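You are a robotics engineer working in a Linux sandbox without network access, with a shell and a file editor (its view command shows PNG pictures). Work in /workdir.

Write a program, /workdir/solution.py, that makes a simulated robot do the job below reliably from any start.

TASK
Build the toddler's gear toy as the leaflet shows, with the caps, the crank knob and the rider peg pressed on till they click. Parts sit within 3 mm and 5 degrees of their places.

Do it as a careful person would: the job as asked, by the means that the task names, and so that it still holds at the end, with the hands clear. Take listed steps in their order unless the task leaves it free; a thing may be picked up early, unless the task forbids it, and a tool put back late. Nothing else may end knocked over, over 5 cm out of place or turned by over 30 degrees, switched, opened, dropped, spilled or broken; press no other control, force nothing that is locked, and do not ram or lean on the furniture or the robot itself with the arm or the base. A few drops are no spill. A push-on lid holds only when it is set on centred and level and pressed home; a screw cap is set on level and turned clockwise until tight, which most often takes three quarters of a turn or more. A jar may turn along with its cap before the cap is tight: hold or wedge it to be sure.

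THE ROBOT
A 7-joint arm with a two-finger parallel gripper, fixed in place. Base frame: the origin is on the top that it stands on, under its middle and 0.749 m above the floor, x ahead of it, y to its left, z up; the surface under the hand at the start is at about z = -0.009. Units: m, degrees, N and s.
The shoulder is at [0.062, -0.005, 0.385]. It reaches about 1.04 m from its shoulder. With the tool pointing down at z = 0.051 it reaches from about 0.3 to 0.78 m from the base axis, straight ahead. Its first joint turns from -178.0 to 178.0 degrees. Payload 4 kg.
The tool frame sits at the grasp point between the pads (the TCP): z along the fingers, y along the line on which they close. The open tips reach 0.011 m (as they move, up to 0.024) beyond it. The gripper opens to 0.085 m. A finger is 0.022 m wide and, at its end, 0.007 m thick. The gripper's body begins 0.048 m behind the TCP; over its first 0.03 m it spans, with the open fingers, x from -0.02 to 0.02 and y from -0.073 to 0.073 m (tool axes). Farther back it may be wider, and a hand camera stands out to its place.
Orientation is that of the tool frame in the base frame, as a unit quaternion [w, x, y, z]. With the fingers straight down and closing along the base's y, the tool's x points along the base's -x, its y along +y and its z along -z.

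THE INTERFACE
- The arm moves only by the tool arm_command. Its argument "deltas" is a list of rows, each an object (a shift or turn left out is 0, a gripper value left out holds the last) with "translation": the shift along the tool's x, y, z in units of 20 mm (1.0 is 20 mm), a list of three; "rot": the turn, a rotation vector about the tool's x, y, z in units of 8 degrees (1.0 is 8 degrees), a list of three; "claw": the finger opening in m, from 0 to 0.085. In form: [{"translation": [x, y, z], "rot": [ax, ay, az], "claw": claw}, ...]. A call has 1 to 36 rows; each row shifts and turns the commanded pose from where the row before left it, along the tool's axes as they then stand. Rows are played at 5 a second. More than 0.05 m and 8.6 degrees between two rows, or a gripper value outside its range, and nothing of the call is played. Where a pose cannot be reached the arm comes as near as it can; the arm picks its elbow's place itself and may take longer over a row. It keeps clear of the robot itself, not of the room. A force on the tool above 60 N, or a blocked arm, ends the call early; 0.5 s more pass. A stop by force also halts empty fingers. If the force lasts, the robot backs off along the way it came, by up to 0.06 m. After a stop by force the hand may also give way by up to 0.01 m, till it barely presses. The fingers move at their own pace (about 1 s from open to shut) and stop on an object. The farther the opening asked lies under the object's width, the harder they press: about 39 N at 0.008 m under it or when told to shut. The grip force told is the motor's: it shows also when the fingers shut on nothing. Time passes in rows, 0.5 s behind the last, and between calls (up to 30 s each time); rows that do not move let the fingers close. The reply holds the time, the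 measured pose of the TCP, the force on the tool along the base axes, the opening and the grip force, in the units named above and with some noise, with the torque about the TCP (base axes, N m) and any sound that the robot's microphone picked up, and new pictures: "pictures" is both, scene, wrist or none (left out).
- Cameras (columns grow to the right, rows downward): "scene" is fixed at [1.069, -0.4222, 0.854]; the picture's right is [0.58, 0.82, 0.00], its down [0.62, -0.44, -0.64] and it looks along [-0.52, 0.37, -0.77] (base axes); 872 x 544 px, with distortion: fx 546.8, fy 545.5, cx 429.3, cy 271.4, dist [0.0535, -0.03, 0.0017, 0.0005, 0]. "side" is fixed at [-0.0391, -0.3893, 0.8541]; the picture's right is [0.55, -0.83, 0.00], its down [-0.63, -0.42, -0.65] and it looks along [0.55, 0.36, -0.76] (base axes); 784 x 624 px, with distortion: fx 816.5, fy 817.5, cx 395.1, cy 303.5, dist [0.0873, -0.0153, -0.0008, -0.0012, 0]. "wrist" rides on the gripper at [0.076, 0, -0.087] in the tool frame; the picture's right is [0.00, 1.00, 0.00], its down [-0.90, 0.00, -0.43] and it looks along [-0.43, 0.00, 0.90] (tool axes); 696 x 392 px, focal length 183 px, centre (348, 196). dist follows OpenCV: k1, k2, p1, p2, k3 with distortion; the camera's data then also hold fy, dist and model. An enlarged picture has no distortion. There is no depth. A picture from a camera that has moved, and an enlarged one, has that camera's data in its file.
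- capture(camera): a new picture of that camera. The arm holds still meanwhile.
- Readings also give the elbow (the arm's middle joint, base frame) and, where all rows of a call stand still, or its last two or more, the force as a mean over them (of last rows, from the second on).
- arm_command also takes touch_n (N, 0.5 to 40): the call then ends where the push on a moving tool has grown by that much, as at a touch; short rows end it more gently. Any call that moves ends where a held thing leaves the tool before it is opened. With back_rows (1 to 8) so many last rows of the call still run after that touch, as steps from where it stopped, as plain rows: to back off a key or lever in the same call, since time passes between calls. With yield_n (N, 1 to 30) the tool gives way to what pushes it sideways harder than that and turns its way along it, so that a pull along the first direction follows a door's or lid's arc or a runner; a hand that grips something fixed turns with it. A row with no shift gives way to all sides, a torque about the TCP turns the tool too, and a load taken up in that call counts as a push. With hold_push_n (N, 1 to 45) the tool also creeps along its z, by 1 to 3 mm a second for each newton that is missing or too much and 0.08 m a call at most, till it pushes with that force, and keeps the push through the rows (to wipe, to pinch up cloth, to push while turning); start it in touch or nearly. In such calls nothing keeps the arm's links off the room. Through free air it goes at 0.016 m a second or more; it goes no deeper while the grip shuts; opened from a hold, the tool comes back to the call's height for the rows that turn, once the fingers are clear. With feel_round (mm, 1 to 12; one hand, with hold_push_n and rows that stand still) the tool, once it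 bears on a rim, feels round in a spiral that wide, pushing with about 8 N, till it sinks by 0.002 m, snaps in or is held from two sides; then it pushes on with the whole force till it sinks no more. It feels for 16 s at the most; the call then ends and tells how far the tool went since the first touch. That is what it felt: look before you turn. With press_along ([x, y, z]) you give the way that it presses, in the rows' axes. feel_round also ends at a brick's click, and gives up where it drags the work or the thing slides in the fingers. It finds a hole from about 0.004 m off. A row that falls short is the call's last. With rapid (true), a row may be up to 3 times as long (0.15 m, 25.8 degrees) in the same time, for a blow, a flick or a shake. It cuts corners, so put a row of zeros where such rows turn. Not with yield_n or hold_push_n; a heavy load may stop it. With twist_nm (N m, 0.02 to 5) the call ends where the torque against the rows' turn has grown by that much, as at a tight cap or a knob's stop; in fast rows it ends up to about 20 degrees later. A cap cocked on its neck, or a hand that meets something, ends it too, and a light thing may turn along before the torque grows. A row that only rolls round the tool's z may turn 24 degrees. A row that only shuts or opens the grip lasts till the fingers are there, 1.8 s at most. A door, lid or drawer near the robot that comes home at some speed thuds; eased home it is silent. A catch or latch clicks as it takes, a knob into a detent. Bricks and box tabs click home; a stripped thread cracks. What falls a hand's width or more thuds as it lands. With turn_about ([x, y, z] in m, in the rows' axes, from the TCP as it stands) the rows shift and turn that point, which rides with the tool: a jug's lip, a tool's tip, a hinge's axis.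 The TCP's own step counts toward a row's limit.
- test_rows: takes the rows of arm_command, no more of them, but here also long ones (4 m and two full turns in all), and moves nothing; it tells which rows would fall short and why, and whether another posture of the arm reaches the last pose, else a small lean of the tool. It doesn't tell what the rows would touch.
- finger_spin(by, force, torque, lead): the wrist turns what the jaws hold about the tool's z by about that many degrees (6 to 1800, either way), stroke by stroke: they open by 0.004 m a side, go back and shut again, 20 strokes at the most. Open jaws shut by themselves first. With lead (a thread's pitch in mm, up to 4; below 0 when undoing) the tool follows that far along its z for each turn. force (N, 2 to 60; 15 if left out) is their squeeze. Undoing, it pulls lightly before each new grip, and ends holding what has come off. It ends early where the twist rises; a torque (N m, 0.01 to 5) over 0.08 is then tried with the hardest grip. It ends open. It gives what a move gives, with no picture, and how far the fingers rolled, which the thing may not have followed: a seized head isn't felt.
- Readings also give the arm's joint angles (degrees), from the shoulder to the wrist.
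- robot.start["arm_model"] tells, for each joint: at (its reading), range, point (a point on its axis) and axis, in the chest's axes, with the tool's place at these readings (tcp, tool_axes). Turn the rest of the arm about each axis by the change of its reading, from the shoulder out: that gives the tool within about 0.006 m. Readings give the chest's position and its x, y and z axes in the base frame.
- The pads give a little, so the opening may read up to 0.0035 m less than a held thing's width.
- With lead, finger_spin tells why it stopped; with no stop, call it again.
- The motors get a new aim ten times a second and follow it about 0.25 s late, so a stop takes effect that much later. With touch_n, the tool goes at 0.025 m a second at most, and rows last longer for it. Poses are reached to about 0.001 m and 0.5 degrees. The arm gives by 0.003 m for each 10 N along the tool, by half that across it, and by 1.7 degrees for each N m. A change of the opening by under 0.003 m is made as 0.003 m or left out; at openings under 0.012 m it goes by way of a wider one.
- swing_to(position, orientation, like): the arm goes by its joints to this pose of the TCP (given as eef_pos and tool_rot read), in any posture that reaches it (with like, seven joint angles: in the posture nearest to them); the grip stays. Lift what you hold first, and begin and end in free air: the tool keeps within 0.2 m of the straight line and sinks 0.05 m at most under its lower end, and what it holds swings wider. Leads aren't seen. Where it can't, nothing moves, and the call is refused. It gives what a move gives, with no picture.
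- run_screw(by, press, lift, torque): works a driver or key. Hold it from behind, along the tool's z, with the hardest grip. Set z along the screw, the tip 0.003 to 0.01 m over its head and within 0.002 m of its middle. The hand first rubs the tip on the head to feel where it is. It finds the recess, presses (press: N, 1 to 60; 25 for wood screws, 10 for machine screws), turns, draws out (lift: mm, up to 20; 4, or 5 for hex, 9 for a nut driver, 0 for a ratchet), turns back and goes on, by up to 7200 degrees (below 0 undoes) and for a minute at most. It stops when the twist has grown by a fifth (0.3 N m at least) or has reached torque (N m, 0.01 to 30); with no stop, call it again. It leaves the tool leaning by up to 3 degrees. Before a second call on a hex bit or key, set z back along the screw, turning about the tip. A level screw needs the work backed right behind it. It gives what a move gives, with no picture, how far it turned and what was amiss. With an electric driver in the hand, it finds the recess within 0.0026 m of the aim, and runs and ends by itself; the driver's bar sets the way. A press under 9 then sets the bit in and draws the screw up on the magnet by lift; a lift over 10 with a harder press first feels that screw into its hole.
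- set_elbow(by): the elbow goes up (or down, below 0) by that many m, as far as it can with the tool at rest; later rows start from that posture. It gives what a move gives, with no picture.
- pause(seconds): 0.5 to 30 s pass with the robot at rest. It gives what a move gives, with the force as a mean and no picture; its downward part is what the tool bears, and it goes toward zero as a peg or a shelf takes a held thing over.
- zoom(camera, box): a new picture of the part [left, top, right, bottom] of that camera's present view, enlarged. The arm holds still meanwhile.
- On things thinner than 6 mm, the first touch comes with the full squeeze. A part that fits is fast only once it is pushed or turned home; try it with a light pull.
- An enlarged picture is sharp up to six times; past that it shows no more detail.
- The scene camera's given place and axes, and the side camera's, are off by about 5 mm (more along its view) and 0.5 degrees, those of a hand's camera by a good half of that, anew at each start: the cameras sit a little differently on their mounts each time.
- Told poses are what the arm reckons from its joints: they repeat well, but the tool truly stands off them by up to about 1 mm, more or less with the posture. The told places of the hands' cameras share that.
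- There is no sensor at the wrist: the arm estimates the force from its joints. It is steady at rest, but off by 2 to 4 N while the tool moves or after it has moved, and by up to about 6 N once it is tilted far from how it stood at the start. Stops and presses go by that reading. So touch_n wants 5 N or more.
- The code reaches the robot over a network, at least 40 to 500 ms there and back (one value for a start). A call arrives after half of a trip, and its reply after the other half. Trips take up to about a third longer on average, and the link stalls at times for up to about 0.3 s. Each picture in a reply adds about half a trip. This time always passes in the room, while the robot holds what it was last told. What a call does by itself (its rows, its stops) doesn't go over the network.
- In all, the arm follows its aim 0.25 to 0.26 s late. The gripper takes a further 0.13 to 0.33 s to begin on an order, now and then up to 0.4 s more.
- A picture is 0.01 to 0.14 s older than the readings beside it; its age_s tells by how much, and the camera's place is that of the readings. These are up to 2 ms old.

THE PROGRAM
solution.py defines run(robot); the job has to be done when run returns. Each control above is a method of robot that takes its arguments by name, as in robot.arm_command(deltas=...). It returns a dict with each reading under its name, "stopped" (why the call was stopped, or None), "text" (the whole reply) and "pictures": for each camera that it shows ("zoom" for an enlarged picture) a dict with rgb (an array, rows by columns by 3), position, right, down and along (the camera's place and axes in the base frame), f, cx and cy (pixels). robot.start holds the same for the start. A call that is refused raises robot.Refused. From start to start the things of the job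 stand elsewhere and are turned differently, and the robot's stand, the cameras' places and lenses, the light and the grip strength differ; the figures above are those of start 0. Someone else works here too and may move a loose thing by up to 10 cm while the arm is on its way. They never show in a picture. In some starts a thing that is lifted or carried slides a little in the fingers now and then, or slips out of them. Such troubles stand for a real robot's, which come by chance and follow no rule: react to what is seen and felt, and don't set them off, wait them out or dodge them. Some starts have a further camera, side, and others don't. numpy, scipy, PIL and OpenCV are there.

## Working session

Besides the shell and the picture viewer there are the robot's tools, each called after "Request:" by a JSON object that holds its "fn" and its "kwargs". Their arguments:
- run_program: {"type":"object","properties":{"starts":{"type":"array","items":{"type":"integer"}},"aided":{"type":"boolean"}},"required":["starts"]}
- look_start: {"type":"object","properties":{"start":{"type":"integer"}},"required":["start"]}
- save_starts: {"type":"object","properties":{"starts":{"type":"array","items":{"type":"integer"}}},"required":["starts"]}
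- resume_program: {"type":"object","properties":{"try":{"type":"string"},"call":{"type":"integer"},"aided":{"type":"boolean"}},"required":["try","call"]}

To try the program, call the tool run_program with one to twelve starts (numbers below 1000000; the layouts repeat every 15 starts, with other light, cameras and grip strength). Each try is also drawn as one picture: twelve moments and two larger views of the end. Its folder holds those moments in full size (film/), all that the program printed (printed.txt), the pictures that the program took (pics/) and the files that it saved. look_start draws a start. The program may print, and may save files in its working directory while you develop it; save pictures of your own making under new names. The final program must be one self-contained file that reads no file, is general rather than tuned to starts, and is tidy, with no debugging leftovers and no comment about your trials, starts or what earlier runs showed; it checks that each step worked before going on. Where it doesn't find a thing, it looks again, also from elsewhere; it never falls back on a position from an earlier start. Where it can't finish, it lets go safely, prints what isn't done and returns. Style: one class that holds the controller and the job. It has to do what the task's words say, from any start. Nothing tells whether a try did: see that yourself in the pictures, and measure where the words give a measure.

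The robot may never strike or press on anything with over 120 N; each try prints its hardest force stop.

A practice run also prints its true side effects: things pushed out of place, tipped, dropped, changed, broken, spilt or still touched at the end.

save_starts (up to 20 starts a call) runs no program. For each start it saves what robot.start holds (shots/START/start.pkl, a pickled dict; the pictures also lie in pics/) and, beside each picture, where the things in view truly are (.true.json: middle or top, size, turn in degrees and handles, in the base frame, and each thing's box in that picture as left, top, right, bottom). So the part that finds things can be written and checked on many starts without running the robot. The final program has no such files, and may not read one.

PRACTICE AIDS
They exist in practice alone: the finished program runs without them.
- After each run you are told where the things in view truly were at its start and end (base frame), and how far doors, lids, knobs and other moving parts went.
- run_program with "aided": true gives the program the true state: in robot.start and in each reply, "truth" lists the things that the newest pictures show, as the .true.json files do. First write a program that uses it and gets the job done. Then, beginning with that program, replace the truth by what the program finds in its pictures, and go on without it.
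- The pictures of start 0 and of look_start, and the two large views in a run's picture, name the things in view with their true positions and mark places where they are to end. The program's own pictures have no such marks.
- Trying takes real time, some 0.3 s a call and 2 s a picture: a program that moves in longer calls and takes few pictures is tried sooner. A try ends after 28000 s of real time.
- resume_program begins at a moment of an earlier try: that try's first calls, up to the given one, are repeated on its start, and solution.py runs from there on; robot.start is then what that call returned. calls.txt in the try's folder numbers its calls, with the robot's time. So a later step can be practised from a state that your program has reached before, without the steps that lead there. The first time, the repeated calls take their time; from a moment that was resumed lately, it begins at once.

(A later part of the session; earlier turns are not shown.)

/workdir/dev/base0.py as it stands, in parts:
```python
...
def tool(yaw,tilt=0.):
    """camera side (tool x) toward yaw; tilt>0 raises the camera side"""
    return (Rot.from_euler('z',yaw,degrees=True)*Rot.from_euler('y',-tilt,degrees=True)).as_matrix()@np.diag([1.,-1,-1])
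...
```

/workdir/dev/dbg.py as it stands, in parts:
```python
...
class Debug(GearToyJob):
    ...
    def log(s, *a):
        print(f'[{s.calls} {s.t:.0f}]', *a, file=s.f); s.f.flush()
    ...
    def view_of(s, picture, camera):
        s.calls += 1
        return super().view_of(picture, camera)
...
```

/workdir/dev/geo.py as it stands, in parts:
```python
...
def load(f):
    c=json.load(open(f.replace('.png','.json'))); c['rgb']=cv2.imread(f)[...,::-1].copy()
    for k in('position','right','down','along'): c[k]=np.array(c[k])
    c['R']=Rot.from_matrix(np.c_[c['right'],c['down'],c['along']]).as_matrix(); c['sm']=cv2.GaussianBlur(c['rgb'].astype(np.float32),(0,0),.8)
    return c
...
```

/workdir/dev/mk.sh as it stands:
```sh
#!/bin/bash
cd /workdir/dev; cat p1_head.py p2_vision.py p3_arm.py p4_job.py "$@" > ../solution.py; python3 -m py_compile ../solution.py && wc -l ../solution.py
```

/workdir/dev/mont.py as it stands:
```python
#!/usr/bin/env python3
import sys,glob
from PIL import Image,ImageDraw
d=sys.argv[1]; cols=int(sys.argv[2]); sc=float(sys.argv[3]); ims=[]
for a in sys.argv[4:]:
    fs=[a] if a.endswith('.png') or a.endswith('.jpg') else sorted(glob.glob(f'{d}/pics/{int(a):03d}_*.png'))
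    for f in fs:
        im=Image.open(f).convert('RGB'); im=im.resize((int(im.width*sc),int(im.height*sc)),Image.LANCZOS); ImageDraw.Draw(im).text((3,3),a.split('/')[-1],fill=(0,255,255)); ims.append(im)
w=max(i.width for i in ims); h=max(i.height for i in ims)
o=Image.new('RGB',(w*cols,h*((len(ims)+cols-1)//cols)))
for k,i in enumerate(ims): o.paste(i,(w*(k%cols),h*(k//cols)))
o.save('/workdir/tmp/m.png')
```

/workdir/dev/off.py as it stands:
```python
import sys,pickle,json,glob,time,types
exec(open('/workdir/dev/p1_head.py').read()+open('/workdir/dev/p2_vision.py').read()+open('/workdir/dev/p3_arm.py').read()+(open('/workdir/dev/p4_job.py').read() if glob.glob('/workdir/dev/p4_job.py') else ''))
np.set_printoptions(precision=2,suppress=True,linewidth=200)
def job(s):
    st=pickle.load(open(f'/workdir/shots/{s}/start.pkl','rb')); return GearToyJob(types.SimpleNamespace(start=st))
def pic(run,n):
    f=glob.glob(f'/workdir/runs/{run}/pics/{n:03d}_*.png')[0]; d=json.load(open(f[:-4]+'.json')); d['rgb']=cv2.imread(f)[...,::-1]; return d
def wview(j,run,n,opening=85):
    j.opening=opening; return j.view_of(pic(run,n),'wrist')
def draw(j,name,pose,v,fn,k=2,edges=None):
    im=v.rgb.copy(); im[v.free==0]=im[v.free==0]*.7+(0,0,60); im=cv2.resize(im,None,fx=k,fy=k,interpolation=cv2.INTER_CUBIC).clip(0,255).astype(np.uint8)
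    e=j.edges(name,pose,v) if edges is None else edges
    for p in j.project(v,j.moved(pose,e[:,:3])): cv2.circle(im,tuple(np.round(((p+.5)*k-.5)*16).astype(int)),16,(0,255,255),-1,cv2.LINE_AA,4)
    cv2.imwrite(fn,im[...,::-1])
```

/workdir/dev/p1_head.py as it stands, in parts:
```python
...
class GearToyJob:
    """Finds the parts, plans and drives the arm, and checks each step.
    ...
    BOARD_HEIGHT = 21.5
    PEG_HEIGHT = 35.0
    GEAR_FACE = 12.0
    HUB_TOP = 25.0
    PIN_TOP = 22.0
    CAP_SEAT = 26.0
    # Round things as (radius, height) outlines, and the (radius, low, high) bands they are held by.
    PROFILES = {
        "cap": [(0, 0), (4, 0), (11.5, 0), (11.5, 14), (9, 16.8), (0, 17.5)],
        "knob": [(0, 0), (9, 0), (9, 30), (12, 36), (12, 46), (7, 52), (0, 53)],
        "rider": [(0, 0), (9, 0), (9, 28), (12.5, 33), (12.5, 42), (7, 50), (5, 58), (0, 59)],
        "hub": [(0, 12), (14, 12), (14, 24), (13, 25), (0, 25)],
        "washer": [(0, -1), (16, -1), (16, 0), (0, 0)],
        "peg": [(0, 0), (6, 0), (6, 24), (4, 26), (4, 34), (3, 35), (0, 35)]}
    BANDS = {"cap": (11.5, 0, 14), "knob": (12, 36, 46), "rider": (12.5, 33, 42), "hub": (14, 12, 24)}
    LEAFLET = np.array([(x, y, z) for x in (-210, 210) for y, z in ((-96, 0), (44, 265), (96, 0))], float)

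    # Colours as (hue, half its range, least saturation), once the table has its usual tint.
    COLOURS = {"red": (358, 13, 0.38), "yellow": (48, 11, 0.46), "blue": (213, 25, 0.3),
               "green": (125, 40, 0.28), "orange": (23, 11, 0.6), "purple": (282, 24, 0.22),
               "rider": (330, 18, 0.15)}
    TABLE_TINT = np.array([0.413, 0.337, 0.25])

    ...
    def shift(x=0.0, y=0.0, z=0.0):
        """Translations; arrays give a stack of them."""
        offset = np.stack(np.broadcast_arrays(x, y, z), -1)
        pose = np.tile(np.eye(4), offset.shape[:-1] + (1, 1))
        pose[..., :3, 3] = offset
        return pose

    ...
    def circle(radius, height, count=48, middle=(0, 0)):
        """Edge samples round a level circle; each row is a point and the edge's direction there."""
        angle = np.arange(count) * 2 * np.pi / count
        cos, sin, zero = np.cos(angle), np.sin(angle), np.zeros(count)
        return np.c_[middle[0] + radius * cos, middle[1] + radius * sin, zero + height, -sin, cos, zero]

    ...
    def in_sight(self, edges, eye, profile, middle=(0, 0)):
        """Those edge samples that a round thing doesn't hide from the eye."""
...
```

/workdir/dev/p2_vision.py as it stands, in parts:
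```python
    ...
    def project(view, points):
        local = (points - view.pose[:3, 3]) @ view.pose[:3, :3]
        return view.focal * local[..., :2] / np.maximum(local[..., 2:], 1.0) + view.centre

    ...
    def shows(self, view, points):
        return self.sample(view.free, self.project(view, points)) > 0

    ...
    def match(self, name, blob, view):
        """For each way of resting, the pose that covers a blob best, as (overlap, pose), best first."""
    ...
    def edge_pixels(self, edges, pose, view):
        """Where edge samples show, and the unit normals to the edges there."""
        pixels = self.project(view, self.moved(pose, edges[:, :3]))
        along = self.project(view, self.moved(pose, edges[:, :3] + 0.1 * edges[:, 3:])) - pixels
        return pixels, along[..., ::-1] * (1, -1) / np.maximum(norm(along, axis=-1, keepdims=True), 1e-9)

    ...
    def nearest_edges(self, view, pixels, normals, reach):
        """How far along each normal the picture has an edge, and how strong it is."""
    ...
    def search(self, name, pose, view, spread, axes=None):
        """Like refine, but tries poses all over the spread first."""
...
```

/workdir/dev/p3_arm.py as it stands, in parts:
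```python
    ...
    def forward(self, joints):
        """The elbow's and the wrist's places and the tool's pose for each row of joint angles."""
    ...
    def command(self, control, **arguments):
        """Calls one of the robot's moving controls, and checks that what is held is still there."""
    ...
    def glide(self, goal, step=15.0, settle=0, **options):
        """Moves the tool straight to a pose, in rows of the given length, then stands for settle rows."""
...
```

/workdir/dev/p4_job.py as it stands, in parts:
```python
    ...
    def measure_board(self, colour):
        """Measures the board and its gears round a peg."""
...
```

```bash
cd /workdir; dev/lg 010_start1 33 40;  dev/lg 010_start1 503 511; dev/lg 010_start1 529 536; dev/lg 010_start2 163 173;  dev/lg 010_start2 188 195; dev/lg 010_start3 40 42; dev/lg 010_start3 243 247; dev/lg 010_start3 251 255
```

```text
[33 78] put_on/hover_over/travel [542.5 352.9 106.7] sl 8 F [1.02 -0.99 -1.07] o 27.1 g 35.5 [36 62 0 60 -2 66 -12] 
[34 78] o011 put_on/measure_held red sup 0.93 [540.12 351.77 66.59] yaw -127.0 lean 0.2 d [0.19 -0.89 0.04] [0.08 -0.05 -0.24]
[35 80] fit_part/put_on/glide [542.4 353.7 101.1] sl 7 F [1.67 -0.9 -0.96] o 27.1 g 36.0 
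[36 82] fit_part/put_on/glide [542.7 353.7 97.7] sl 8 F [0.7 -0.58 -0.67] o 27.1 g 36.2 
[37 86] fit_part/put_on/glide [543.1 354.2 61.1] sl 7 F [0.63 -1.09 -0.58] o 26.1 g 35.8 
[38 88] put_on/release/grip [543.1 354.2 61.2] sl 7 F [0.6 -1.09 -0.1] o 34.0 g 0.0 
[39 90] put_on/release/glide [543.3 353.2 107.1] sl 7 F [1. -1.1 -1.6] o 34.3 g 0.0 
[40 90] o012 put_on/check_seated red sup 0.46 [541.05 352.59 20.84] yaw -125.1 lean 0.6 d [-0.01 -0.46 -0.14] [0.17 -0.27 1.33]
[40 90] !!!!! the red gear doesn't sit right
[503 933] fit_part/pick/travel [333.6 -129.4 72.6] sl 61 F [0.32 -0.61 -0.26] o 38.9 g 0.1 [13 69 0 104 -137 -66 5] 
[504 933] o146 pick/still_there rider sup 0.93 [308.71 -170.37 8.06] yaw -121.6 lean 84.0 d [0. -0.26 0.22] [-0.02 0.01 0.11]
[504 933] o147 pick/still_there rider sup 0.97 [308.76 -170.18 8.57] yaw -121.7 lean 84.0 d [0.05 0.18 0.51] [0. -0. -0.04]
[505 937] fit_part/pick/glide [333.9 -129.1 24.] sl 61 F [-0.3 1.7 0.] o 38.9 g 0.0 
[506 937] o148 pick/still_there rider sup 0.97 [308.6 -170.22 8.46] yaw -121.7 lean 83.9 d [-0.16 -0.03 -0.1] [0.02 -0.01 0.02]
[506 937] o149 pick/still_there rider sup 0.95 [308.67 -170.25 8.41] yaw -121.7 lean 83.9 d [0.07 -0.03 -0.05] [0.01 -0. 0.]
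[507 940] fit_part/pick/grip [334. -129. 24.2] sl 62 F [-0.22 1.4 0.1] o 24.8 g 36.1 
[508 942] fit_part/pick/glide [334.2 -129. 74.1] sl 62 F [0.4 0.7 -0.4] o 24.8 g 35.4 
[509 944] put_on/hover_over/travel [367.1 -115.2 79.7] sl 55 F [-0.1 0.1 -1.6] o 18.8 g 0.7 [13 64 -2 104 -136 -64 4] 
[510 945] put_on/hover_over/travel [366.9 -115.3 79.8] sl 55 F [-0.2 0. -1.8] o 0.0 g 29.0 [12 64 -2 104 -136 -64 4] the held thing left the tool; the commanded pose is now the measured one 
[510 945] !!!!! the rider slipped out of the fingers
[511 947] _persist/back_off/glide [367.1 -115.4 125.4] sl 54 F [0.4 0.7 -1.4] o 0.0 g 29.0 
[511 947] ===== rider purple
[529 984] put_on/hover_over/travel [474.1 254.1 202.] sl 23 F [-0.2 -0.6 -0.8] o 24.4 g 35.7 [43 32 0 112 -138 -28 -131] 
[530 985] put_on/hover_over/travel [437.7 191.2 128.3] sl 22 F [0.4 1.1 0.] o 24.4 g 35.3 [43 42 0 113 -139 -34 -130] 
[531 987] put_on/hover_over/travel [437.8 191.7 128.4] sl 22 F [0.3 0.81 -0.14] o 24.4 g 36.0 [43 42 0 113 -139 -34 -130] 
[532 987] o155 put_on/measure_held rider sup 0.98 [443.82 183.95 78.85] yaw 128.3 lean 0.2 d [0.13 -0.51 0.25] [-0.12 -0.18 -0.05]
[533 987] o156 put_on/measure_board board sup 0.92 [494.61 266.54 20.58] yaw -126.9 lean 0.0 d [1.93 0.19 -0.03] [0.01 0. -0.27]
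[534 990] fit_part/put_on/glide [439.3 191.3 98.7] sl 22 F [1.06 -0.79 -0.57] o 24.4 g 35.7 
[535 992] fit_part/put_on/glide [438.7 192.6 94.8] sl 22 F [0.91 -0.85 -1.27] o 24.4 g 35.8 
[536 994] fit_part/put_on/glide [438.7 192.9 91.] sl 22 F [0.3 -1. 1.1] o 24.4 g 36.0 stopped in row 4: the force on the tool changed by as much as was asked; the commanded pose now lies on 
[536 994] !!!!! the rider doesn't slide on
[163 282] put_on/look_at/travel [452.6 128.6 174.7] sl 10 F [-1.39 0.59 -1.01] o 27.3 g 39.0 [24 33 -1 113 19 35 79] 
[164 282] o051 put_on/measure_board board sup 0.87 [465.23 263.61 16.79] yaw -125.3 lean 0.0 d [-0.12 0.18 0.12] [-0. 0. 0.01]
[165 284] put_on/hover_over/travel [435.2 160.3 101.8] sl 8 F [0.6 0.7 0.3] o 27.3 g 38.3 [29 42 1 114 17 25 69] 
[166 285] put_on/hover_over/travel [435.3 160.4 101.6] sl 8 F [0.49 0.55 0.41] o 27.3 g 39.2 [29 42 0 114 17 25 69] 
[167 285] o052 put_on/measure_held purple sup 0.98 [436.57 159.34 62.46] yaw 128.7 lean 0.4 d [1. 0.04 0.06] [-0.01 -0.16 0.04]
[168 286] fit_part/put_on/glide [434.5 159.6 97.] sl 7 F [-0.51 1.56 0.28] o 27.3 g 38.7 
[169 288] fit_part/put_on/glide [434.5 159.9 93.3] sl 7 F [-0.67 0.74 -0.28] o 27.3 g 38.9 
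[170 292] fit_part/put_on/glide [434.5 160. 56.2] sl 8 F [-1.17 -0.18 2.79] o 25.9 g 38.4 
[171 294] put_on/release/grip [434. 160. 55.3] sl 8 F [-0.38 0. 1.2] o 34.0 g 0.1 
[172 295] put_on/release/glide [434.1 160. 101.3] sl 8 F [0.2 1.4 -1.3] o 34.0 g 0.0 
[173 295] o053 put_on/check_seated purple sup 0.37 [435.07 159.06 17.2] yaw 128.0 lean 0.7 d [-0.46 0.06 0.16] [0.69 -0.17 -0.61]
[173 295] !!!!! the purple gear doesn't sit right
[188 319] put_on/look_at/travel [375.4 175.3 166.5] sl 0 F [0.5 0.32 0.27] o 25.9 g 39.0 [30 30 1 121 -1 30 -43] 
[189 319] o059 put_on/measure_board board sup 0.68 [465.39 262.94 16.84] yaw -125.3 lean 0.0 d [0.16 -0.67 0.05] [0. -0. 0.03]
[190 320] put_on/hover_over/travel [435.4 159.2 100.] sl 0 F [-0.8 0.3 -0.5] o 25.9 g 38.7 [23 42 0 114 0 24 -46] 
[191 321] put_on/hover_over/travel [435.2 159.5 100.9] sl 0 F [-0.52 0.34 -0.29] o 25.9 g 38.7 [24 42 0 114 0 24 -46] 
[192 321] o060 put_on/measure_held purple sup 0.38 [435.51 159.07 62.75] yaw 128.1 lean 0.2 d [0.62 0.1 -0.04] [-0.05 0.2 -0.75]
[192 321] o061 measure_held/search purple sup 0.97 [435.72 159.08 62.73] yaw 135.8 lean 0.2 d [-0.02 -0.01 -0.17] [-0.19 -0.11 0.09]
[193 323] fit_part/put_on/glide [436.1 157.7 95.7] sl 0 F [-0.7 1.4 0.22] o 25.9 g 38.5 
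[194 325] fit_part/put_on/glide [435.1 159. 92.] sl 0 F [-0.53 -0.27 0.72] o 25.9 g 38.9 
[195 328] fit_part/put_on/glide [435.9 158.1 62.8] sl 0 F [-0.4 0.4 1.6] o 25.9 g 38.8 stopped in row 13: the force on the tool changed by as much as was asked; the commanded pose now lies o
[195 328] !!!!! the purple gear doesn't slide on
[40 87] put_on/release/grip [358.2 263. 59.3] sl 8 F [-1.67 -1.86 0.44] o 35.6 g 0.1 
[41 89] put_on/release/glide [358.5 263.2 105.8] sl 8 F [-2.2 -1. 0.] o 35.6 g 0.1 
[42 89] o012 put_on/check_seated red sup 0.31 [361.61 262.98 19.09] yaw 10.4 lean 1.6 d [-0.02 -0.46 -0.52] [-0.01 -1.3 0.53]
[42 89] !!!!! the red gear doesn't sit right
[243 453] o078 put_on/measure_held cap sup 0.82 [360.85 261.93 90.76] yaw -5.0 lean 0.1 d [0.06 -0.65 0.12] [0.2 0.05 0.]
[244 453] o079 put_on/measure_board board sup 0.89 [454.01 292.72 18.65] yaw 10.0 lean 0.0 d [0.5 0.44 -0.11] [0. -0. -0.07]
[245 456] fit_part/put_on/glide [361. 263.8 87.8] sl 0 F [-1.28 -1.7 -0.87] o 22.7 g 36.9 
[246 458] fit_part/put_on/glide [360.9 264. 83.4] sl 1 F [-1.32 -1.26 -0.32] o 22.7 g 36.8 
[247 460] fit_part/put_on/glide [360.8 263.7 77.7] sl 0 F [-1.5 -1.3 -0.9] o 22.7 g 37.3 stopped in row 5: the force on the tool changed by as much as was asked; the commanded pose now lies 
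[247 460] !!!!! the cap doesn't slide on
[251 464] o080 put_on/measure_held cap sup 0.86 [361.26 262.87 90.87] yaw -5.0 lean 0.1 d [0.06 -0.17 0.11] [-0.01 0.2 0.]
[252 464] o081 put_on/measure_board board sup 0.89 [454.06 292.55 18.71] yaw 9.9 lean 0.0 d [0.05 -0.17 0.06] [0. 0. -0.02]
[253 468] fit_part/put_on/glide [360.4 263.9 87.1] sl 0 F [-1.46 -1.62 -0.68] o 22.7 g 36.6 
[254 469] fit_part/put_on/glide [360.9 264. 83.9] sl 0 F [-1.98 -1.27 -0.63] o 22.7 g 36.2 
[255 471] fit_part/put_on/glide [360.2 263.7 77.2] sl 0 F [-1.7 -1.9 -0.7] o 22.7 g 36.8 stopped in row 5: the force on the tool changed by as much as was asked; the commanded pose now lies 
[255 471] !!!!! the cap doesn't slide on
```

```bash
cd /workdir/dev; ls ../runs/010_start0/state*; cat > x2.py <<'E'
def run(robot):
    import glob
    st=max((f for f in glob.glob('/workdir/runs/010_start0/state*') if int(f.split('state')[-1][:-4])<204),key=lambda f:int(f.split('state')[-1][:-4]))
    s=Debug(robot,st)
    T=s.tool.copy(); T[:2,3]=(436.6,43.6)
    for dy in (-2,-1,-.5,0,.5,1,2):
        out=''
        for dx in (-2,-1,-.5,0,.5,1,2):
            if abs(dx)==2 and dy or abs(dy)==2 and dx: continue
            s.glide(s.shift(dx,dy,1)@T,4,settle=2); s.glide(s.shift(dx,dy,-1)@T,4,settle=2); p=s.tool[:2,3]-T[:2,3]
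            s.glide(s.shift(dx,dy,-12)@T,3,settle=2,touch_n=8); q=s.tool[:3,3]-T[:3,3]
            out+=f' | {p[0]:.1f},{p[1]:.1f}>{q[0]:.1f},{q[1]:.1f} z{s.tool[2,3]:.1f}'
            s.glide(s.shift(0,0,78-s.tool[2,3])@s.tool,4)
        print(out)
    s.measure_board('red'); print(s.board[:3,3])
E
./mk.sh dbg.py x2.py
```

```text
../runs/010_start0/state106.pkl
../runs/010_start0/state132.pkl
../runs/010_start0/state159.pkl
../runs/010_start0/state16.pkl
../runs/010_start0/state185.pkl
../runs/010_start0/state206.pkl
../runs/010_start0/state214.pkl
../runs/010_start0/state238.pkl
../runs/010_start0/state279.pkl
../runs/010_start0/state321.pkl
../runs/010_start0/state361.pkl
../runs/010_start0/state399.pkl
../runs/010_start0/state42.pkl
../runs/010_start0/state439.pkl
../runs/010_start0/state454.pkl
../runs/010_start0/state455.pkl
../runs/010_start0/state69.pkl
../runs/010_start0/state78.pkl
1413 ../solution.py
```

Request:
{"fn": "resume_program", "kwargs": {"try": "010_start0", "call": 204}}

```text
start 0: the program ran to its end; ended at 455 s after 118 calls; force stops 0; side effects: gear cap2 is still touched; picture: runs/011_start0/film.png
truly, at the start (base frame, m): gear board middle [0.533, 0.035, 0.019], turned -13.0 degrees; toy gear middle [0.298, 0.085, 0.003], turned -109.0 degrees; toy gear middle [0.27, -0.074, 0.003], turned 121.0 degrees; toy gear middle [0.342, 0.244, 0.003], turned 17.0 degrees; toy gear middle [0.77, -0.096, 0.003], turned 5.0 degrees; toy gear middle [0.936, -0.027, 0.003], turned 66.0 degrees; toy gear middle [0.778, 0.016, 0.003], turned -15.0 degrees; peg cap middle [0.493, -0.137, 0.0], turned 161.0 degrees; peg cap middle [0.589, 0.154, 0.0], turned 35.0 degrees; peg cap middle [0.402, -0.087, 0.0], turned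 126.0 degrees; peg cap middle [0.459, 0.193, 0.0], turned 51.0 degrees; peg cap middle [0.546, -0.183, 0.0], turned -156.0 degrees; peg cap middle [0.781, 0.149, 0.0], turned -46.0 degrees; crank knob middle [0.176, 0.271, 0.002], turned 122.0 degrees; rider peg middle [0.835, -0.222, 0.003], turned -42.0 degrees
truly, at the end (base frame, m): gear board middle [0.533, 0.035, 0.019], turned -13.0 degrees; toy gear middle [0.436, 0.044, 0.025], turned -13.0 degrees; toy gear middle [0.493, 0.089, 0.025], turned 165.0 degrees; toy gear middle [0.53, 0.041, 0.025], turned -64.0 degrees; toy gear middle [0.546, -0.022, 0.025], turned -89.0 degrees; toy gear middle [0.603, -0.016, 0.025], turned 71.0 degrees; toy gear middle [0.641, 0.046, 0.025], turned -118.0 degrees; peg cap middle [0.493, -0.137, 0.0], turned 161.0 degrees; peg cap middle [0.437, 0.046, 0.061], turned 22.0 degrees; peg cap middle [0.402, -0.087, 0.0], turned 126.0 degrees; peg cap middle [0.459, 0.193, 0.0], turned 51.0 degrees; peg cap middle [0.546, -0.183, 0.0], turned -156.0 degrees; peg cap middle [0.781, 0.149, 0.0], turned -46.0 degrees; crank knob middle [0.176, 0.271, 0.002], turned 122.0 degrees; rider peg middle [0.835, -0.222, 0.003], turned -42.0 degrees; leaflet middle [0.613, 0.377, 0.124], turned -10.0 degrees
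 | -0.0,-2.1>0.2,-1.1 z72.9
 | -1.3,-1.7>-0.5,-0.3 z66.1 | -0.0,-0.4>-0.7,-0.4 z66.2 | 0.7,-0.5>-0.0,-0.3 z72.0 | 0.1,-0.4>-0.1,-0.9 z72.1 | 1.1,-1.1>0.6,-0.3 z72.3
 | -0.9,-0.1>-0.7,-0.4 z66.6 | -0.4,-0.3>-0.8,-0.3 z66.2 | -0.0,-0.9>-0.2,-0.4 z71.8 | 0.3,-0.2>0.1,-0.5 z71.9 | 1.1,-0.1>0.5,-0.4 z72.5
 | -1.9,0.3>-1.0,-0.3 z66.8 | -1.5,0.1>-0.8,0.0 z66.0 | -0.5,-0.1>-1.1,0.3 z66.0 | -0.0,-0.4>-0.2,0.2 z66.2 | 0.1,0.1>-0.2,-0.2 z71.6 | 0.8,1.0>0.2,-0.4 z72.1 | 1.6,0.1>3.3,-0.2 z73.7
 | -1.0,0.5>-0.9,0.2 z65.9 | -1.0,0.2>-0.4,0.3 z66.2 | 0.8,0.3>0.3,0.4 z72.0 | 0.7,1.2>0.1,0.2 z71.6 | 1.5,0.3>0.9,0.6 z72.4
 | -1.1,0.8>-0.3,0.4 z66.0 | -1.5,1.4>-0.4,0.6 z71.6 | 0.1,0.5>-0.0,0.7 z71.8 | 0.8,1.4>0.1,0.4 z71.6 | 1.2,1.4>1.1,1.5 z73.2
 | 0.6,1.5>-0.2,1.3 z72.4
[533.73  34.18  12.47]
```

```bash
cd /workdir/dev; ls ../runs/010_start0/pics/*.png | xargs -n1 basename | tr '\n' ' ' | cut -c1-600; grep -E "zoom|capture" ../runs/010_start0/calls.txt | awk '{print $1}' | tr '\n' ' ' | cut -c1-200; echo; grep -E " o0[0-9][0-9] " ../runs/010_start0/log.txt | awk '{print $1}' | uniq | tr '\n' ' '| cut -c1-200; du -sh ../runs/010_start0; df -h /workdir | tail -1
```

```text
000_scene.png 000_side.png 000_wrist.png 001_scene.png 002_side.png 007_wrist.png 008_zoom.png 011_zoom.png 015_zoom.png 019_zoom.png 024_wrist.png 026_zoom.png 031_zoom.png 033_zoom.png 040_zoom.png 045_zoom.png 052_zoom.png 057_wrist.png 058_zoom.png 065_zoom.png 067_zoom.png 075_zoom.png 078_zoom.png 086_zoom.png 089_wrist.png 090_zoom.png 095_zoom.png 099_wrist.png 100_zoom.png 104_wrist.png 105_zoom.png 109_zoom.png 112_zoom.png 118_zoom.png 121_zoom.png 128_zoom.png 132_wrist.png 134_zoom.png 138_zoom.png 141_zoom.png 148_zoom.png 151_zoom.png 158_zoom.png 163_wrist.png 164_zoom.png 168_
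1 2 6 7 10 13 16 20 21 25 27 32 36 42 46 47 52 54 60 63 69 72 73 77 81 82 85 86 90 92 97 100 106 110 111 115 117 123 126 132 136 137 141 143 150 153 159 164 165 169 171 176 179 185 188 189 193 195 201

[7 [10 [13 [16 [21 [25 [27 [32 [36 [42 [47 [52 [54 [60 [63 [69 [73 [77 [82 [86 [90 [92 [97 [100 [106 [111 [115 [117 [123 [126 [132 [137 [141 [143 [150 [153 [159 [165 [169 [171 [176 [179 [185 [189 [193
62M	../runs/010_start0
/dev/vda        252G  2.0G   80G   3% /
```

```bash
cd /workdir/dev; cat >> off.py <<'E'
import re,os
class Run:
    """a finished try: pictures by call number, logged fits and states"""
    def __init__(r,name):
        r.name=name; d=r.d=f'/workdir/runs/{name}'
        calls=[int(l.split()[0]) for l in open(d+'/calls.txt') if 'zoom' in l or 'capture' in l]
        pics=sorted(int(os.path.basename(f).split('_')[0]) for f in glob.glob(d+'/pics/*.png') if not os.path.basename(f).startswith('000'))
        r.pic=dict(zip(calls,pics)); r.fits=[]; r.at={}; o=85; q=None
        for l in open(d+'/log.txt'):
            m=re.match(r'\[(\d+) ',l)
            if not m: continue
            n=int(m[1]); m=re.search(r' o ([\d.]+) g [-\d.]+ (\[[^\]\']*\])?',l)
            if m: o=float(m[1]); q=np.array(m[2][1:-1].split(),float) if m[2] else q
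            r.at[n]=r.at[n+1]=(o,q)
            m=re.search(r'o(\d+) (\S+) (\w+) sup ([\d.]+) \[([^\]]*)\] yaw (\S+) lean (\S+)',l)
            if m: r.fits.append(Record(call=n,o=m[1],who=m[2],name=m[3],sup=float(m[4]),p=np.array(m[5].split(),float),yaw=float(m[6]),lean=float(m[7])))
        r.states=sorted(int(f.split('state')[-1][:-4]) for f in glob.glob(d+'/state*'))
    def job(r,n):
        j=GearToyJob(types.SimpleNamespace(start=pickle.load(open(r.d+'/start.pkl','rb'))))
        k=[s for s in r.states if s<n]
        if k: j.__dict__.update(pickle.load(open(f'{r.d}/state{k[-1]}.pkl','rb')))
        if n in r.at:
            j.opening,q=r.at[n]; j.joints=j.joints if q is None else q
        return j
    def view(r,j,n,cam='wrist'):
        if n in r.at:
            j.opening,q=r.at[n]; j.joints=j.joints if q is None else q
        if cam!='wrist': j.tool=j.forward(j.joints[None])[2][0]
        v=j.view_of(pic(r.name,r.pic[n]),cam); j.tool=v.tool; return v
E
cat > fitcap.py <<'E'
exec(open('/workdir/dev/off.py').read())
from scipy.optimize import least_squares
G=[]
for name in ('010_start0','010_start1','010_start3'):
    r=Run(name); F=[f for f in r.fits if f.name=='cap']
    for k,f in enumerate(F):
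        if f.who=='find/measure' and f.lean<5 and f.sup>.8:
            nxt=[g for g in F[k:] if g.who=='pick/still_there'][:3:2]
            j=r.job(f.call); G.append((j,f.p,[r.view(j,g.call) for g in [f]+nxt]))
print(len(G))
def rings(j,v,p,prof):
    out=[]
    eye=v.pose[:3,3]-p
    for k,(rad,z) in enumerate(prof):
        e=j.in_sight(j.circle(rad,z),eye,'cap')
        if k==1: e=e[e[:,:2]@eye[:2]<0]
        e=e[j.shows(v,e[:,:3]+p)] if len(e) else e
        if len(e)==0: continue
        px,n=j.edge_pixels(e,j.shift(*p),v); off,st=j.nearest_edges(v,px,n,3.5); ok=st>3
        out.append((k,e[ok,:2]/rad,px[ok]+n[ok]*off[ok,None],n[ok]))
    return out
prof=np.array([(11.5,0),(11.5,14),(9,16.8)]); P=np.array([g[1] for g in G])
for it in range(3):
    D=[(i,v,*o) for i,(j,_,V) in enumerate(G) for v in V for o in rings(j,v,P[i],prof)]
    def res(x):
        pr=x[:6].reshape(3,2); Q=x[6:].reshape(-1,3)
        return np.concatenate([((j.project(v,Q[i]+np.c_[u*pr[k,0],np.full(len(u),pr[k,1])])-px)*n).sum(1) for i,v,k,u,px,n in D]+[[pr[0,1]*100]])
    s=least_squares(res,np.r_[prof.ravel(),P.ravel()],loss='soft_l1',f_scale=.4); prof=s.x[:6].reshape(3,2); P=s.x[6:].reshape(-1,3)
    print(prof.ravel(),np.median(abs(s.fun)),P[:,2]-[g[0].table for g in G])
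E
python3 fitcap.py; cd ../runs/010_start0; ../../dev/mont.py . 3 0.8 o062.jpg o064.jpg o065.jpg o066.jpg o072.jpg o073.jpg ../010_start1/o155.jpg ../010_start1/o156.jpg o134.jpg
```

```text
13
[11.52  0.   11.44 13.27  9.01 16.5 ] 0.4461358804428621 [-0.15  0.43  0.18  0.06  0.14  0.28  0.04  0.34  0.42  0.04  0.31  0.16 -0.02]
[11.54  0.   11.51 12.86  9.01 16.47] 0.42038996104295917 [-0.14  0.47  0.2   0.08  0.21  0.47  0.07  0.38  0.42  0.05  0.25  0.18 -0.03]
[11.54  0.   11.52 12.83  9.01 16.46] 0.4166910402300973 [-0.14  0.48  0.2   0.08  0.23  0.53  0.07  0.4   0.42  0.07  0.22  0.18 -0.03]
```

View /workdir/tmp/m.png

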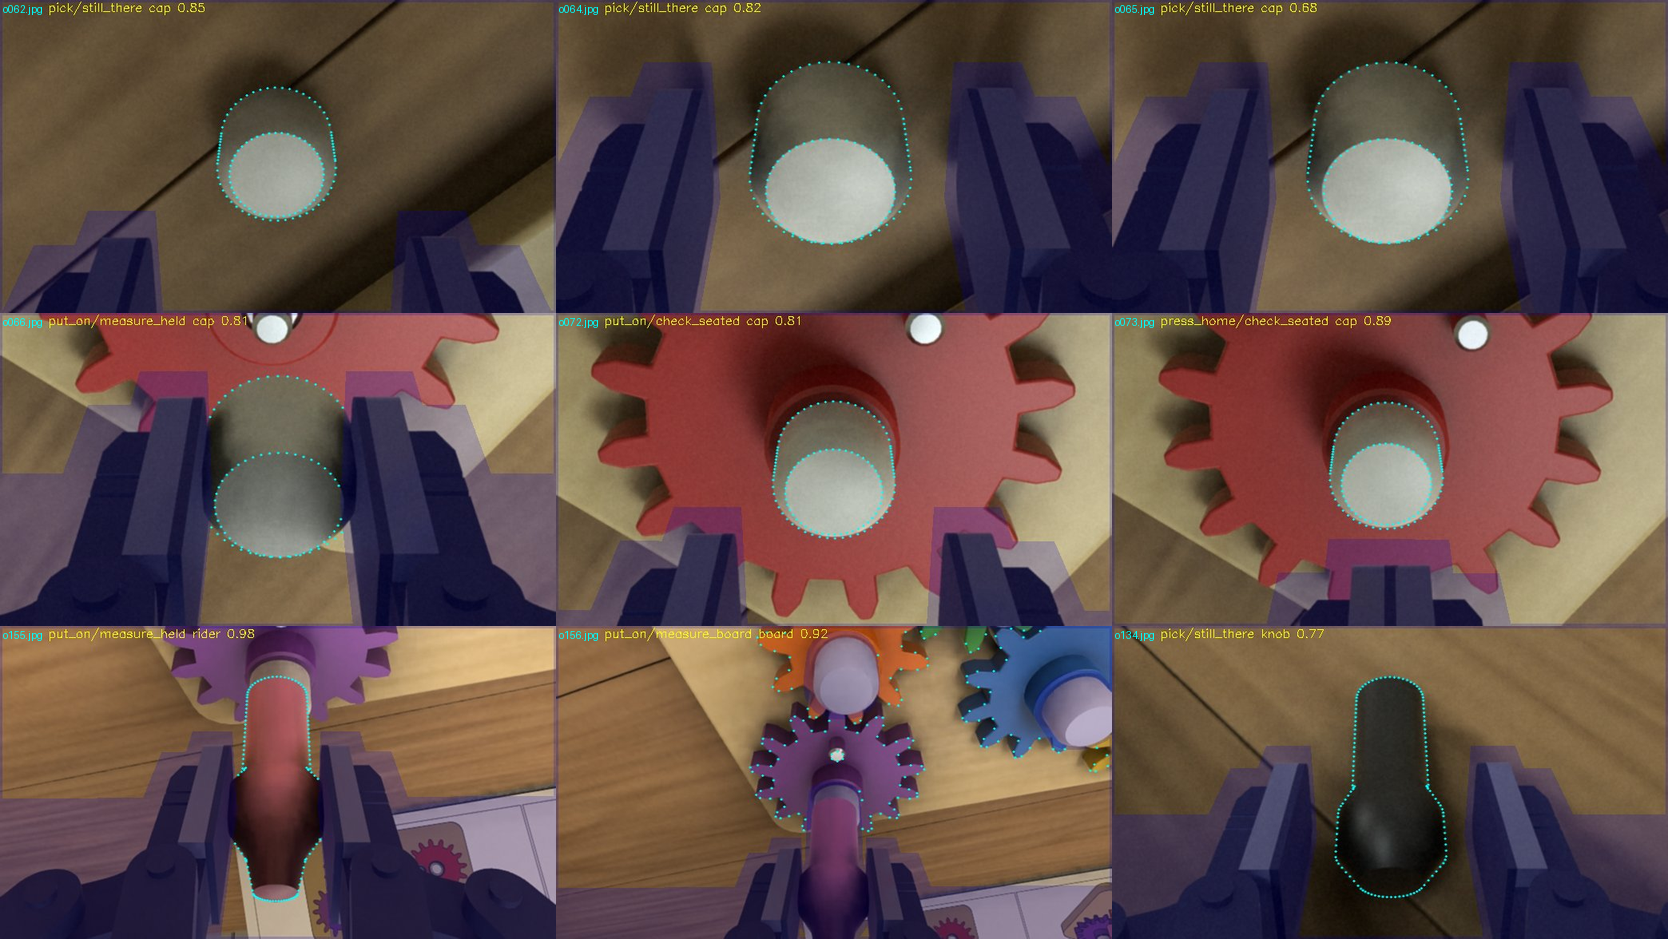

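```bash
cd /workdir/dev; sed -i 's/(11.5, 14), (9, 16.8)/(11.5, 13), (9, 16.5)/; s/"cap": (11.5, 0, 14)/"cap": (11.5, 0, 13)/' p1_head.py; cat > x2.py <<'E'
def run(robot):
    s=Debug(robot,'/workdir/runs/010_start0/state185.pkl')
    T=s.tool.copy(); T[:2,3]=(435.9,43.55)
    for mode in (0,1):
      for dx,dy in ((1,0),(0,1.2),(1.8,0),(0,-2),(-2,1),(3,0),(0,3)):
            s.glide(s.shift(dx,dy,1)@T,4,settle=2); s.glide(s.shift(dx,dy,-1)@T,4,settle=2)
            s.glide(s.shift(dx,dy,-12)@T,3,settle=2,touch_n=6); q=s.tool[:3,3]-T[:3,3]; z=s.tool[2,3]; t=s.t
            if mode==0:
                k=np.arange(33); r=np.minimum(k/8,1)*1.8*np.minimum((32-k)/6,1); P=np.c_[r*np.cos(k*np.pi/4),r*np.sin(k*np.pi/4),-np.minimum(k/2,2.5)]
                rep=s.command('arm_command',deltas=[{'translation':(d@s.tool[:3,:3]/20).tolist()} for d in np.diff(P,axis=0)]+[{},{}])
            else:
                rep=s.command('arm_command',deltas=[{}]*3,hold_push_n=8,feel_round=4,press_along=(-s.tool[2,:3]).tolist())
            p=s.tool[:3,3]-T[:3,3]
            print(mode,f'{q[0]:.1f},{q[1]:.1f} z{z:.1f} > {p[0]:.1f},{p[1]:.1f} z{s.tool[2,3]:.1f}',s.force,f'{s.t-t:.1f}s',rep['stopped'],[l for l in rep['text'].split('\n') if l.split(':')[0] not in _STD and not l.startswith('joints')])
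            s.glide(s.shift(0,0,82-s.tool[2,3])@s.tool,4)
      s.glide(s.shift(z=35)@T); s.measure_board('red'); print(s.board[:3,3])
E
./mk.sh dbg.py x2.py
```

```text
1414 ../solution.py
```

Request:
{"fn": "resume_program", "kwargs": {"try": "010_start0", "call": 204}}

```text
start 0: the program crashed; ended at 508 s after 75 calls; force stops 0; side effects: gear cap2 is still touched; picture: runs/012_start0/film.png
truly, at the start (base frame, m): gear board middle [0.533, 0.035, 0.019], turned -13.0 degrees; toy gear middle [0.298, 0.085, 0.003], turned -109.0 degrees; toy gear middle [0.27, -0.074, 0.003], turned 121.0 degrees; toy gear middle [0.342, 0.244, 0.003], turned 17.0 degrees; toy gear middle [0.77, -0.096, 0.003], turned 5.0 degrees; toy gear middle [0.936, -0.027, 0.003], turned 66.0 degrees; toy gear middle [0.778, 0.016, 0.003], turned -15.0 degrees; peg cap middle [0.493, -0.137, 0.0], turned 161.0 degrees; peg cap middle [0.589, 0.154, 0.0], turned 35.0 degrees; peg cap middle [0.402, -0.087, 0.0], turned 126.0 degrees; peg cap middle [0.459, 0.193, 0.0], turned 51.0 degrees; peg cap middle [0.546, -0.183, 0.0], turned -156.0 degrees; peg cap middle [0.781, 0.149, 0.0], turned -46.0 degrees; crank knob middle [0.176, 0.271, 0.002], turned 122.0 degrees; rider peg middle [0.835, -0.222, 0.003], turned -42.0 degrees
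truly, at the end (base frame, m): gear board middle [0.531, 0.032, 0.019], turned -12.0 degrees; toy gear middle [0.434, 0.041, 0.025], turned -12.0 degrees; toy gear middle [0.49, 0.087, 0.025], turned 165.0 degrees; toy gear middle [0.527, 0.039, 0.025], turned -64.0 degrees; toy gear middle [0.544, -0.024, 0.025], turned -88.0 degrees; toy gear middle [0.602, -0.017, 0.025], turned 72.0 degrees; toy gear middle [0.639, 0.045, 0.025], turned -117.0 degrees; peg cap middle [0.493, -0.137, 0.0], turned 161.0 degrees; peg cap middle [0.436, 0.044, 0.096], turned 22.0 degrees; peg cap middle [0.402, -0.087, 0.0], turned 126.0 degrees; peg cap middle [0.459, 0.193, 0.0], turned 51.0 degrees; peg cap middle [0.546, -0.183, 0.0], turned -156.0 degrees; peg cap middle [0.781, 0.149, 0.0], turned -46.0 degrees; crank knob middle [0.176, 0.271, 0.002], turned 122.0 degrees; rider peg middle [0.835, -0.222, 0.003], turned -42.0 degrees; leaflet middle [0.613, 0.377, 0.124], turned -10.0 degrees
0029, -0.0042, -0.0076]', 'stopped in row 3: it sank and bears again, or is held from two sides; the commanded pose is now the measured one']
1 2.0,-0.2 z73.4 > -2.8,-3.2 z65.8 [-0.79  0.04  7.01] 6.7s stopped in row 3: it sank and bears again, or is held from two sides; the commanded pose is now the measured one ['the tool went since the first touch: [-0.0049, -0.0029, -0.0078]', 'stopped in row 3: it sank and bears again, or is held from two sides; the commanded pose is now the measured one']
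1 0.3,-2.0 z73.1 > -3.1,-3.5 z65.6 [-1.05  0.27  7.32] 6.2s stopped in row 3: it sank and bears again, or is held from two sides; the commanded pose is now the measured one ['the tool went since the first touch: [-0.0037, -0.0017, -0.0075]', 'stopped in row 3: it sank and bears again, or is held from two sides; the commanded pose is now the measured one']
1 -2.5,0.8 z73.2 > -2.9,-3.3 z65.6 [-0.8   0.18  6.63] 5.9s stopped in row 3: it sank and bears again, or is held from two sides; the commanded pose is now the measured one ['the tool went since the first touch: [-0.0007, -0.0041, -0.0075]', 'stopped in row 3: it sank and bears again, or is held from two sides; the commanded pose is now the measured one']
1 2.9,0.4 z73.4 > -2.5,-3.0 z65.5 [-0.68 -0.1   7.35] 10.5s stopped in row 3: it sank and bears again, or is held from two sides; the commanded pose is now the measured one ['the tool went since the first touch: [-0.0056, -0.0033, -0.0079]', 'stopped in row 3: it sank and bears again, or is held from two sides; the commanded pose is now the measured one']
1 0.0,2.9 z73.1 > -2.9,-3.1 z65.3 [-0.75  0.39  7.87] 14.4s stopped in row 3: it sank and bears again, or is held from two sides; the commanded pose is now the measured one ['the tool went since the first touch: [-0.0027, -0.0062, -0.0077]', 'stopped in row 3: it sank and bears again, or is held from two sides; the commanded pose is now the measured one']
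Traceback (most recent call last):
  File "solution.py", line 1414, in run
    s.glide(s.shift(z=35)@T); s.measure_board('red'); print(s.board[:3,3])
                              ~~~~~~~~~~~~~~~^^^^^^^
  File "solution.py", line 1221, in measure_board
    raise RuntimeError("the board isn't where it was")
RuntimeError: the board isn't where it was
```

```bash
cd /workdir; cut -c1-90 runs/012_start0/printed.txt | head -11
```

```text
0 0.6,0.2 z66.3 > 0.7,0.2 z66.2 [-1.75  0.42  8.11] 7.4s None []
0 0.2,0.5 z71.6 > 0.1,0.6 z69.3 [ 0.23 -0.26  0.5 ] 7.3s None []
0 2.0,0.1 z73.0 > 0.7,0.1 z70.2 [-2.96  1.42  1.48] 7.3s None []
0 0.4,-2.2 z73.6 > 0.1,-0.6 z71.6 [-0.98  2.74  3.58] 7.3s None []
0 0.0,0.6 z71.9 > -0.3,0.5 z69.0 [ 0.03 -0.06 -0.36] 7.3s None []
0 3.1,0.2 z73.5 > 4.4,0.6 z73.5 [-2.16  0.65  6.99] 7.4s None []
0 0.6,3.0 z73.7 > 0.2,1.1 z72.0 [ 0.9  -2.39  4.14] 7.4s None []
[533.84  34.37  12.54]
1 0.5,-0.0 z71.4 > -2.4,-3.2 z65.9 [-1.97  1.18  7.77] 17.4s None ['the tool went since th
1 0.2,1.0 z73.6 > -2.8,-3.2 z66.0 [-1.01  0.27  7.44] 6.3s stopped in row 3: it sank and b
1 2.0,-0.2 z73.4 > -2.8,-3.2 z65.8 [-0.79  0.04  7.01] 6.7s stopped in row 3: it sank and 
```

```bash
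cd /workdir/dev; cat > x2.py <<'E'
def run(robot):
    s=Debug(robot,'/workdir/runs/010_start0/state455.pkl')
    q0=s.joints.copy()
    def go(q,like=True):
        q=np.array(q,float); T=s.forward(q[None])[2][0]
        try:
            s.command("swing_to", position=(T[:3, 3] / 1000).tolist(), orientation=np.roll(Rotation.from_matrix(T[:3, :3]).as_quat(), 1).tolist(), **({'like':q.tolist()} if like else {})); return True
        except RuntimeError as e: return False
    for q in ([2,21,0,110,52,28,26],[2,21,0,110,105,-24,26],[2,21,0,110,105,24,26],[2,21,0,110,105,5,26],[2,21,0,110,105,-5,26],[2,21,0,110,45,-24,26],[2,21,0,110,75,10,26],[2,21,0,110,105,-70,26],[2,21,0,110,105,-24,150],[2,21,0,110,15,-24,26],[2,21,0,110,105,50,26]):
        ok=go(q); print(q,ok,s.joints,s.tool[:3,3])
        if ok: print('   back',go(q0)); 
E
./mk.sh dbg.py x2.py
```

```text
1409 ../solution.py
```

Request:
{"fn": "resume_program", "kwargs": {"try": "010_start0", "call": 456}}

```text
refused: call: 1 to 455 in that try
```

Request:
{"fn": "resume_program", "kwargs": {"try": "010_start0", "call": 455}}

```text
start 0: the program ran to its end; ended at 723 s after 19 calls; force stops 0; side effects: gear crank is still touched; picture: runs/013_start0/film.png
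truly, at the start (base frame, m): gear board middle [0.533, 0.035, 0.019], turned -13.0 degrees; toy gear middle [0.298, 0.085, 0.003], turned -109.0 degrees; toy gear middle [0.27, -0.074, 0.003], turned 121.0 degrees; toy gear middle [0.342, 0.244, 0.003], turned 17.0 degrees; toy gear middle [0.77, -0.096, 0.003], turned 5.0 degrees; toy gear middle [0.936, -0.027, 0.003], turned 66.0 degrees; toy gear middle [0.778, 0.016, 0.003], turned -15.0 degrees; peg cap middle [0.493, -0.137, 0.0], turned 161.0 degrees; peg cap middle [0.589, 0.154, 0.0], turned 35.0 degrees; peg cap middle [0.402, -0.087, 0.0], turned 126.0 degrees; peg cap middle [0.459, 0.193, 0.0], turned 51.0 degrees; peg cap middle [0.546, -0.183, 0.0], turned -156.0 degrees; peg cap middle [0.781, 0.149, 0.0], turned -46.0 degrees; crank knob middle [0.176, 0.271, 0.002], turned 122.0 degrees; rider peg middle [0.835, -0.222, 0.003], turned -42.0 degrees
truly, at the end (base frame, m): gear board middle [0.533, 0.035, 0.019], turned -13.0 degrees; toy gear middle [0.436, 0.044, 0.025], turned -13.0 degrees; toy gear middle [0.493, 0.089, 0.025], turned 165.0 degrees; toy gear middle [0.53, 0.041, 0.025], turned -64.0 degrees; toy gear middle [0.547, -0.022, 0.025], turned -89.0 degrees; toy gear middle [0.603, -0.016, 0.025], turned 71.0 degrees; toy gear middle [0.642, 0.046, 0.025], turned -118.0 degrees; peg cap middle [0.546, -0.021, 0.047], turned 178.0 degrees; peg cap middle [0.436, 0.044, 0.047], turned 22.0 degrees; peg cap middle [0.493, 0.09, 0.047], turned 158.0 degrees; peg cap middle [0.53, 0.041, 0.047], turned 45.0 degrees; peg cap middle [0.604, -0.016, 0.047], turned -140.0 degrees; peg cap middle [0.642, 0.047, 0.047], turned -60.0 degrees; crank knob middle [0.428, 0.151, 0.121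], turned 147.0 degrees; rider peg middle [0.835, -0.222, 0.003], turned -42.0 degrees; leaflet middle [0.613, 0.377, 0.124], turned -10.0 degrees
[2, 21, 0, 110, 52, 28, 26] False [  2.3  35.1  -0.4 129.1 106.  -24.1  25. ] [424.6 139.6 145.5]
[2, 21, 0, 110, 105, -24, 26] True [  1.7  21.1  -0.3 109.7 106.2 -24.   25.2] [635.3 141.8 360.7]
   back True
[2, 21, 0, 110, 105, 24, 26] False [  2.2  35.   -0.3 128.9 106.8 -24.2  24.2] [426.  138.9 146.5]
[2, 21, 0, 110, 105, 5, 26] True [  1.7  21.1  -0.1 109.6  99.    4.7  32.2] [686.6  -4.2 374.4]
   back True
[2, 21, 0, 110, 105, -5, 26] True [  5.5  20.9   4.9 109.7 104.6  -7.2  25.8] [675.6  47.9 365. ]
   back True
[2, 21, 0, 110, 45, -24, 26] True [  2.5  21.1   1.1 109.9  46.  -24.6  24.9] [717.2 111.6 453.3]
   back True
[2, 21, 0, 110, 75, 10, 26] False [  1.5  35.2  -1.2 129.  106.5 -23.9  24.7] [425.1 139.3 145.7]
[2, 21, 0, 110, 105, -70, 26] True [  0.1  21.2  -2.3 109.7 105.6 -69.7  25.8] [468.5 295.2 446.1]
   back True
[2, 21, 0, 110, 105, -24, 150] True [  1.3  21.   -0.6 109.8 105.8 -23.9 149.6] [636.1 141.1 361.8]
   back True
[2, 21, 0, 110, 15, -24, 26] True [  2.8  21.1   1.2 110.1  15.8 -24.5  25.1] [740.2  56.6 477.8]
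   back True
[2, 21, 0, 110, 105, 50, 26] False [  2.6  35.1   0.2 128.9 106.7 -24.5  24.1] [425.4 138.8 146. ]
```

```bash
cd /workdir; python3 - <<'E'
import re,glob,numpy as np
for f in sorted(glob.glob('runs/010*/log.txt')):
    last=None
    for l in open(f):
        m=re.search(r'sl (\d+) F.* o ([\d.]+) g ([-\d.]+) \[([-\d ]+)\]',l)
        if m:
            q=np.array(m[4].split(),int)
            if last is not None and q[5]*last[5]<0: print(f[5:15],l[:6],last,q,'HELD' if float(m[3])>15 and float(m[2])>10 else '')
            last=q
E
```

```text
010_start0 [18 37 [  6  46   0 111 -93  18  82] [  38   37   -2  133 -150  -18   21] 
010_start0 [50 90 [ -5  42  -1 134 -74  -3   2] [-23  43   0 134  -7  19  -2] 
010_start0 [161 2 [ -6  45   0 125  11 -29  -1] [-3 52 -1 97  8  7 -4] 
010_start0 [240 3 [ 10  37  -1 126 -41   3   5] [  16   37    0  133 -102  -17   12] 
010_start0 [246 3 [  16   42    1  133 -102  -20   12] [ -2  39   0 126 -54   4 -10] 
010_start0 [280 4 [ 11  43  -1 107   0  30 -19] [  7  38   1 132  69 -14 -17] 
010_start0 [287 4 [  5  38  -2 132  67 -13 -14] [ 26  43   0 108   1  27  -9] 
010_start0 [323 4 [  0  38  -1 117 -24  12   6] [ -3  42  -1 133 -52 -17  11] 
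010_start0 [328 4 [ -3  42   0 133 -52 -17  11] [-17  49   1 106  -1  25   8] 
010_start0 [441 6 [ 25  46   0 104  69  18 -20] [ 47  37   2 134 136 -16 -32] 
010_start1 [117 2 [ 42  42   2 117  86   8 -68] [ 44  35   2 135 139 -16 -32] 
010_start1 [123 2 [ 50  37   1 133  94  -5 -24] [ 55  39   0 132  49   7 -15] 
010_start1 [146 2 [ 10  36   0 124  98   1 -28] [  4  35   3 134 136 -17 -34] 
010_start1 [152 3 [ 14  37   2 135  66  -6 -21] [ 23  40  -1 135   6   6 -17] 
010_start1 [410 7 [ 36  35   0 122  31  10  -9] [ 39  41  -1 134  61 -16 -11] 
010_start1 [415 7 [ 38  41  -2 134  61 -16 -11] [ 58  47   0 108   1  25 -10] 
010_start1 [496 9 [ 12  42  -2 108 -66  18  28] [ -10   35   -3  136 -131  -16   35] 
010_start2 [95 16 [ 32  42  -2 115 -47   8  17] [ 35  39  -2 124 -92  -5  20] 
010_start2 [102 1 [ 26  39  -2 132 -78  -1  16] [ 17  41   1 130  -7  16  -4] 
010_start2 [122 2 [ 33  37   1 116  64  16 -29] [ 33  36   3 134 129 -15 -40] 
010_start2 [127 2 [ 33  36   3 134 129 -15 -40] [ 41  34   2 128  64   7 -20] 
010_start2 [148 2 [ 18  38  -2 122 -47  10   5] [   6   41    0  136 -105  -20   10] 
010_start3 [17 41 [ 56  45   1 112  92  17 -84] [ 47  36   3 134 146 -18 -26] 
010_start3 [23 54 [ 52  37   2 134  95  -8 -17] [ 57  39   1 133  41   4  -5] 
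010_start3 [94 17 [ 48  39   0 117  39  11  -3] [ 54  37  -2 119  63  -1   8] 
010_start3 [102 1 [ 75  42   0 124 100 -14 -13] [ 82  42  -1 126  47   5 -13] 
010_start3 [123 2 [ 55  42   0 109  22  24 -13] [ 66  41  -3 133  47 -14 -10] 
010_start3 [128 2 [ 66  41  -3 133  47 -14 -10] [ 81  47   0 104   0  29  -7] 
010_start3 [186 3 [29 82  0 33  2 20 -3] [12 61 -1 83 32 -7  0] HELD
010_start3 [202 3 [  9  49  -2 120  53 -37  -5] [24 58 -1 84 26 10 -6] 
```

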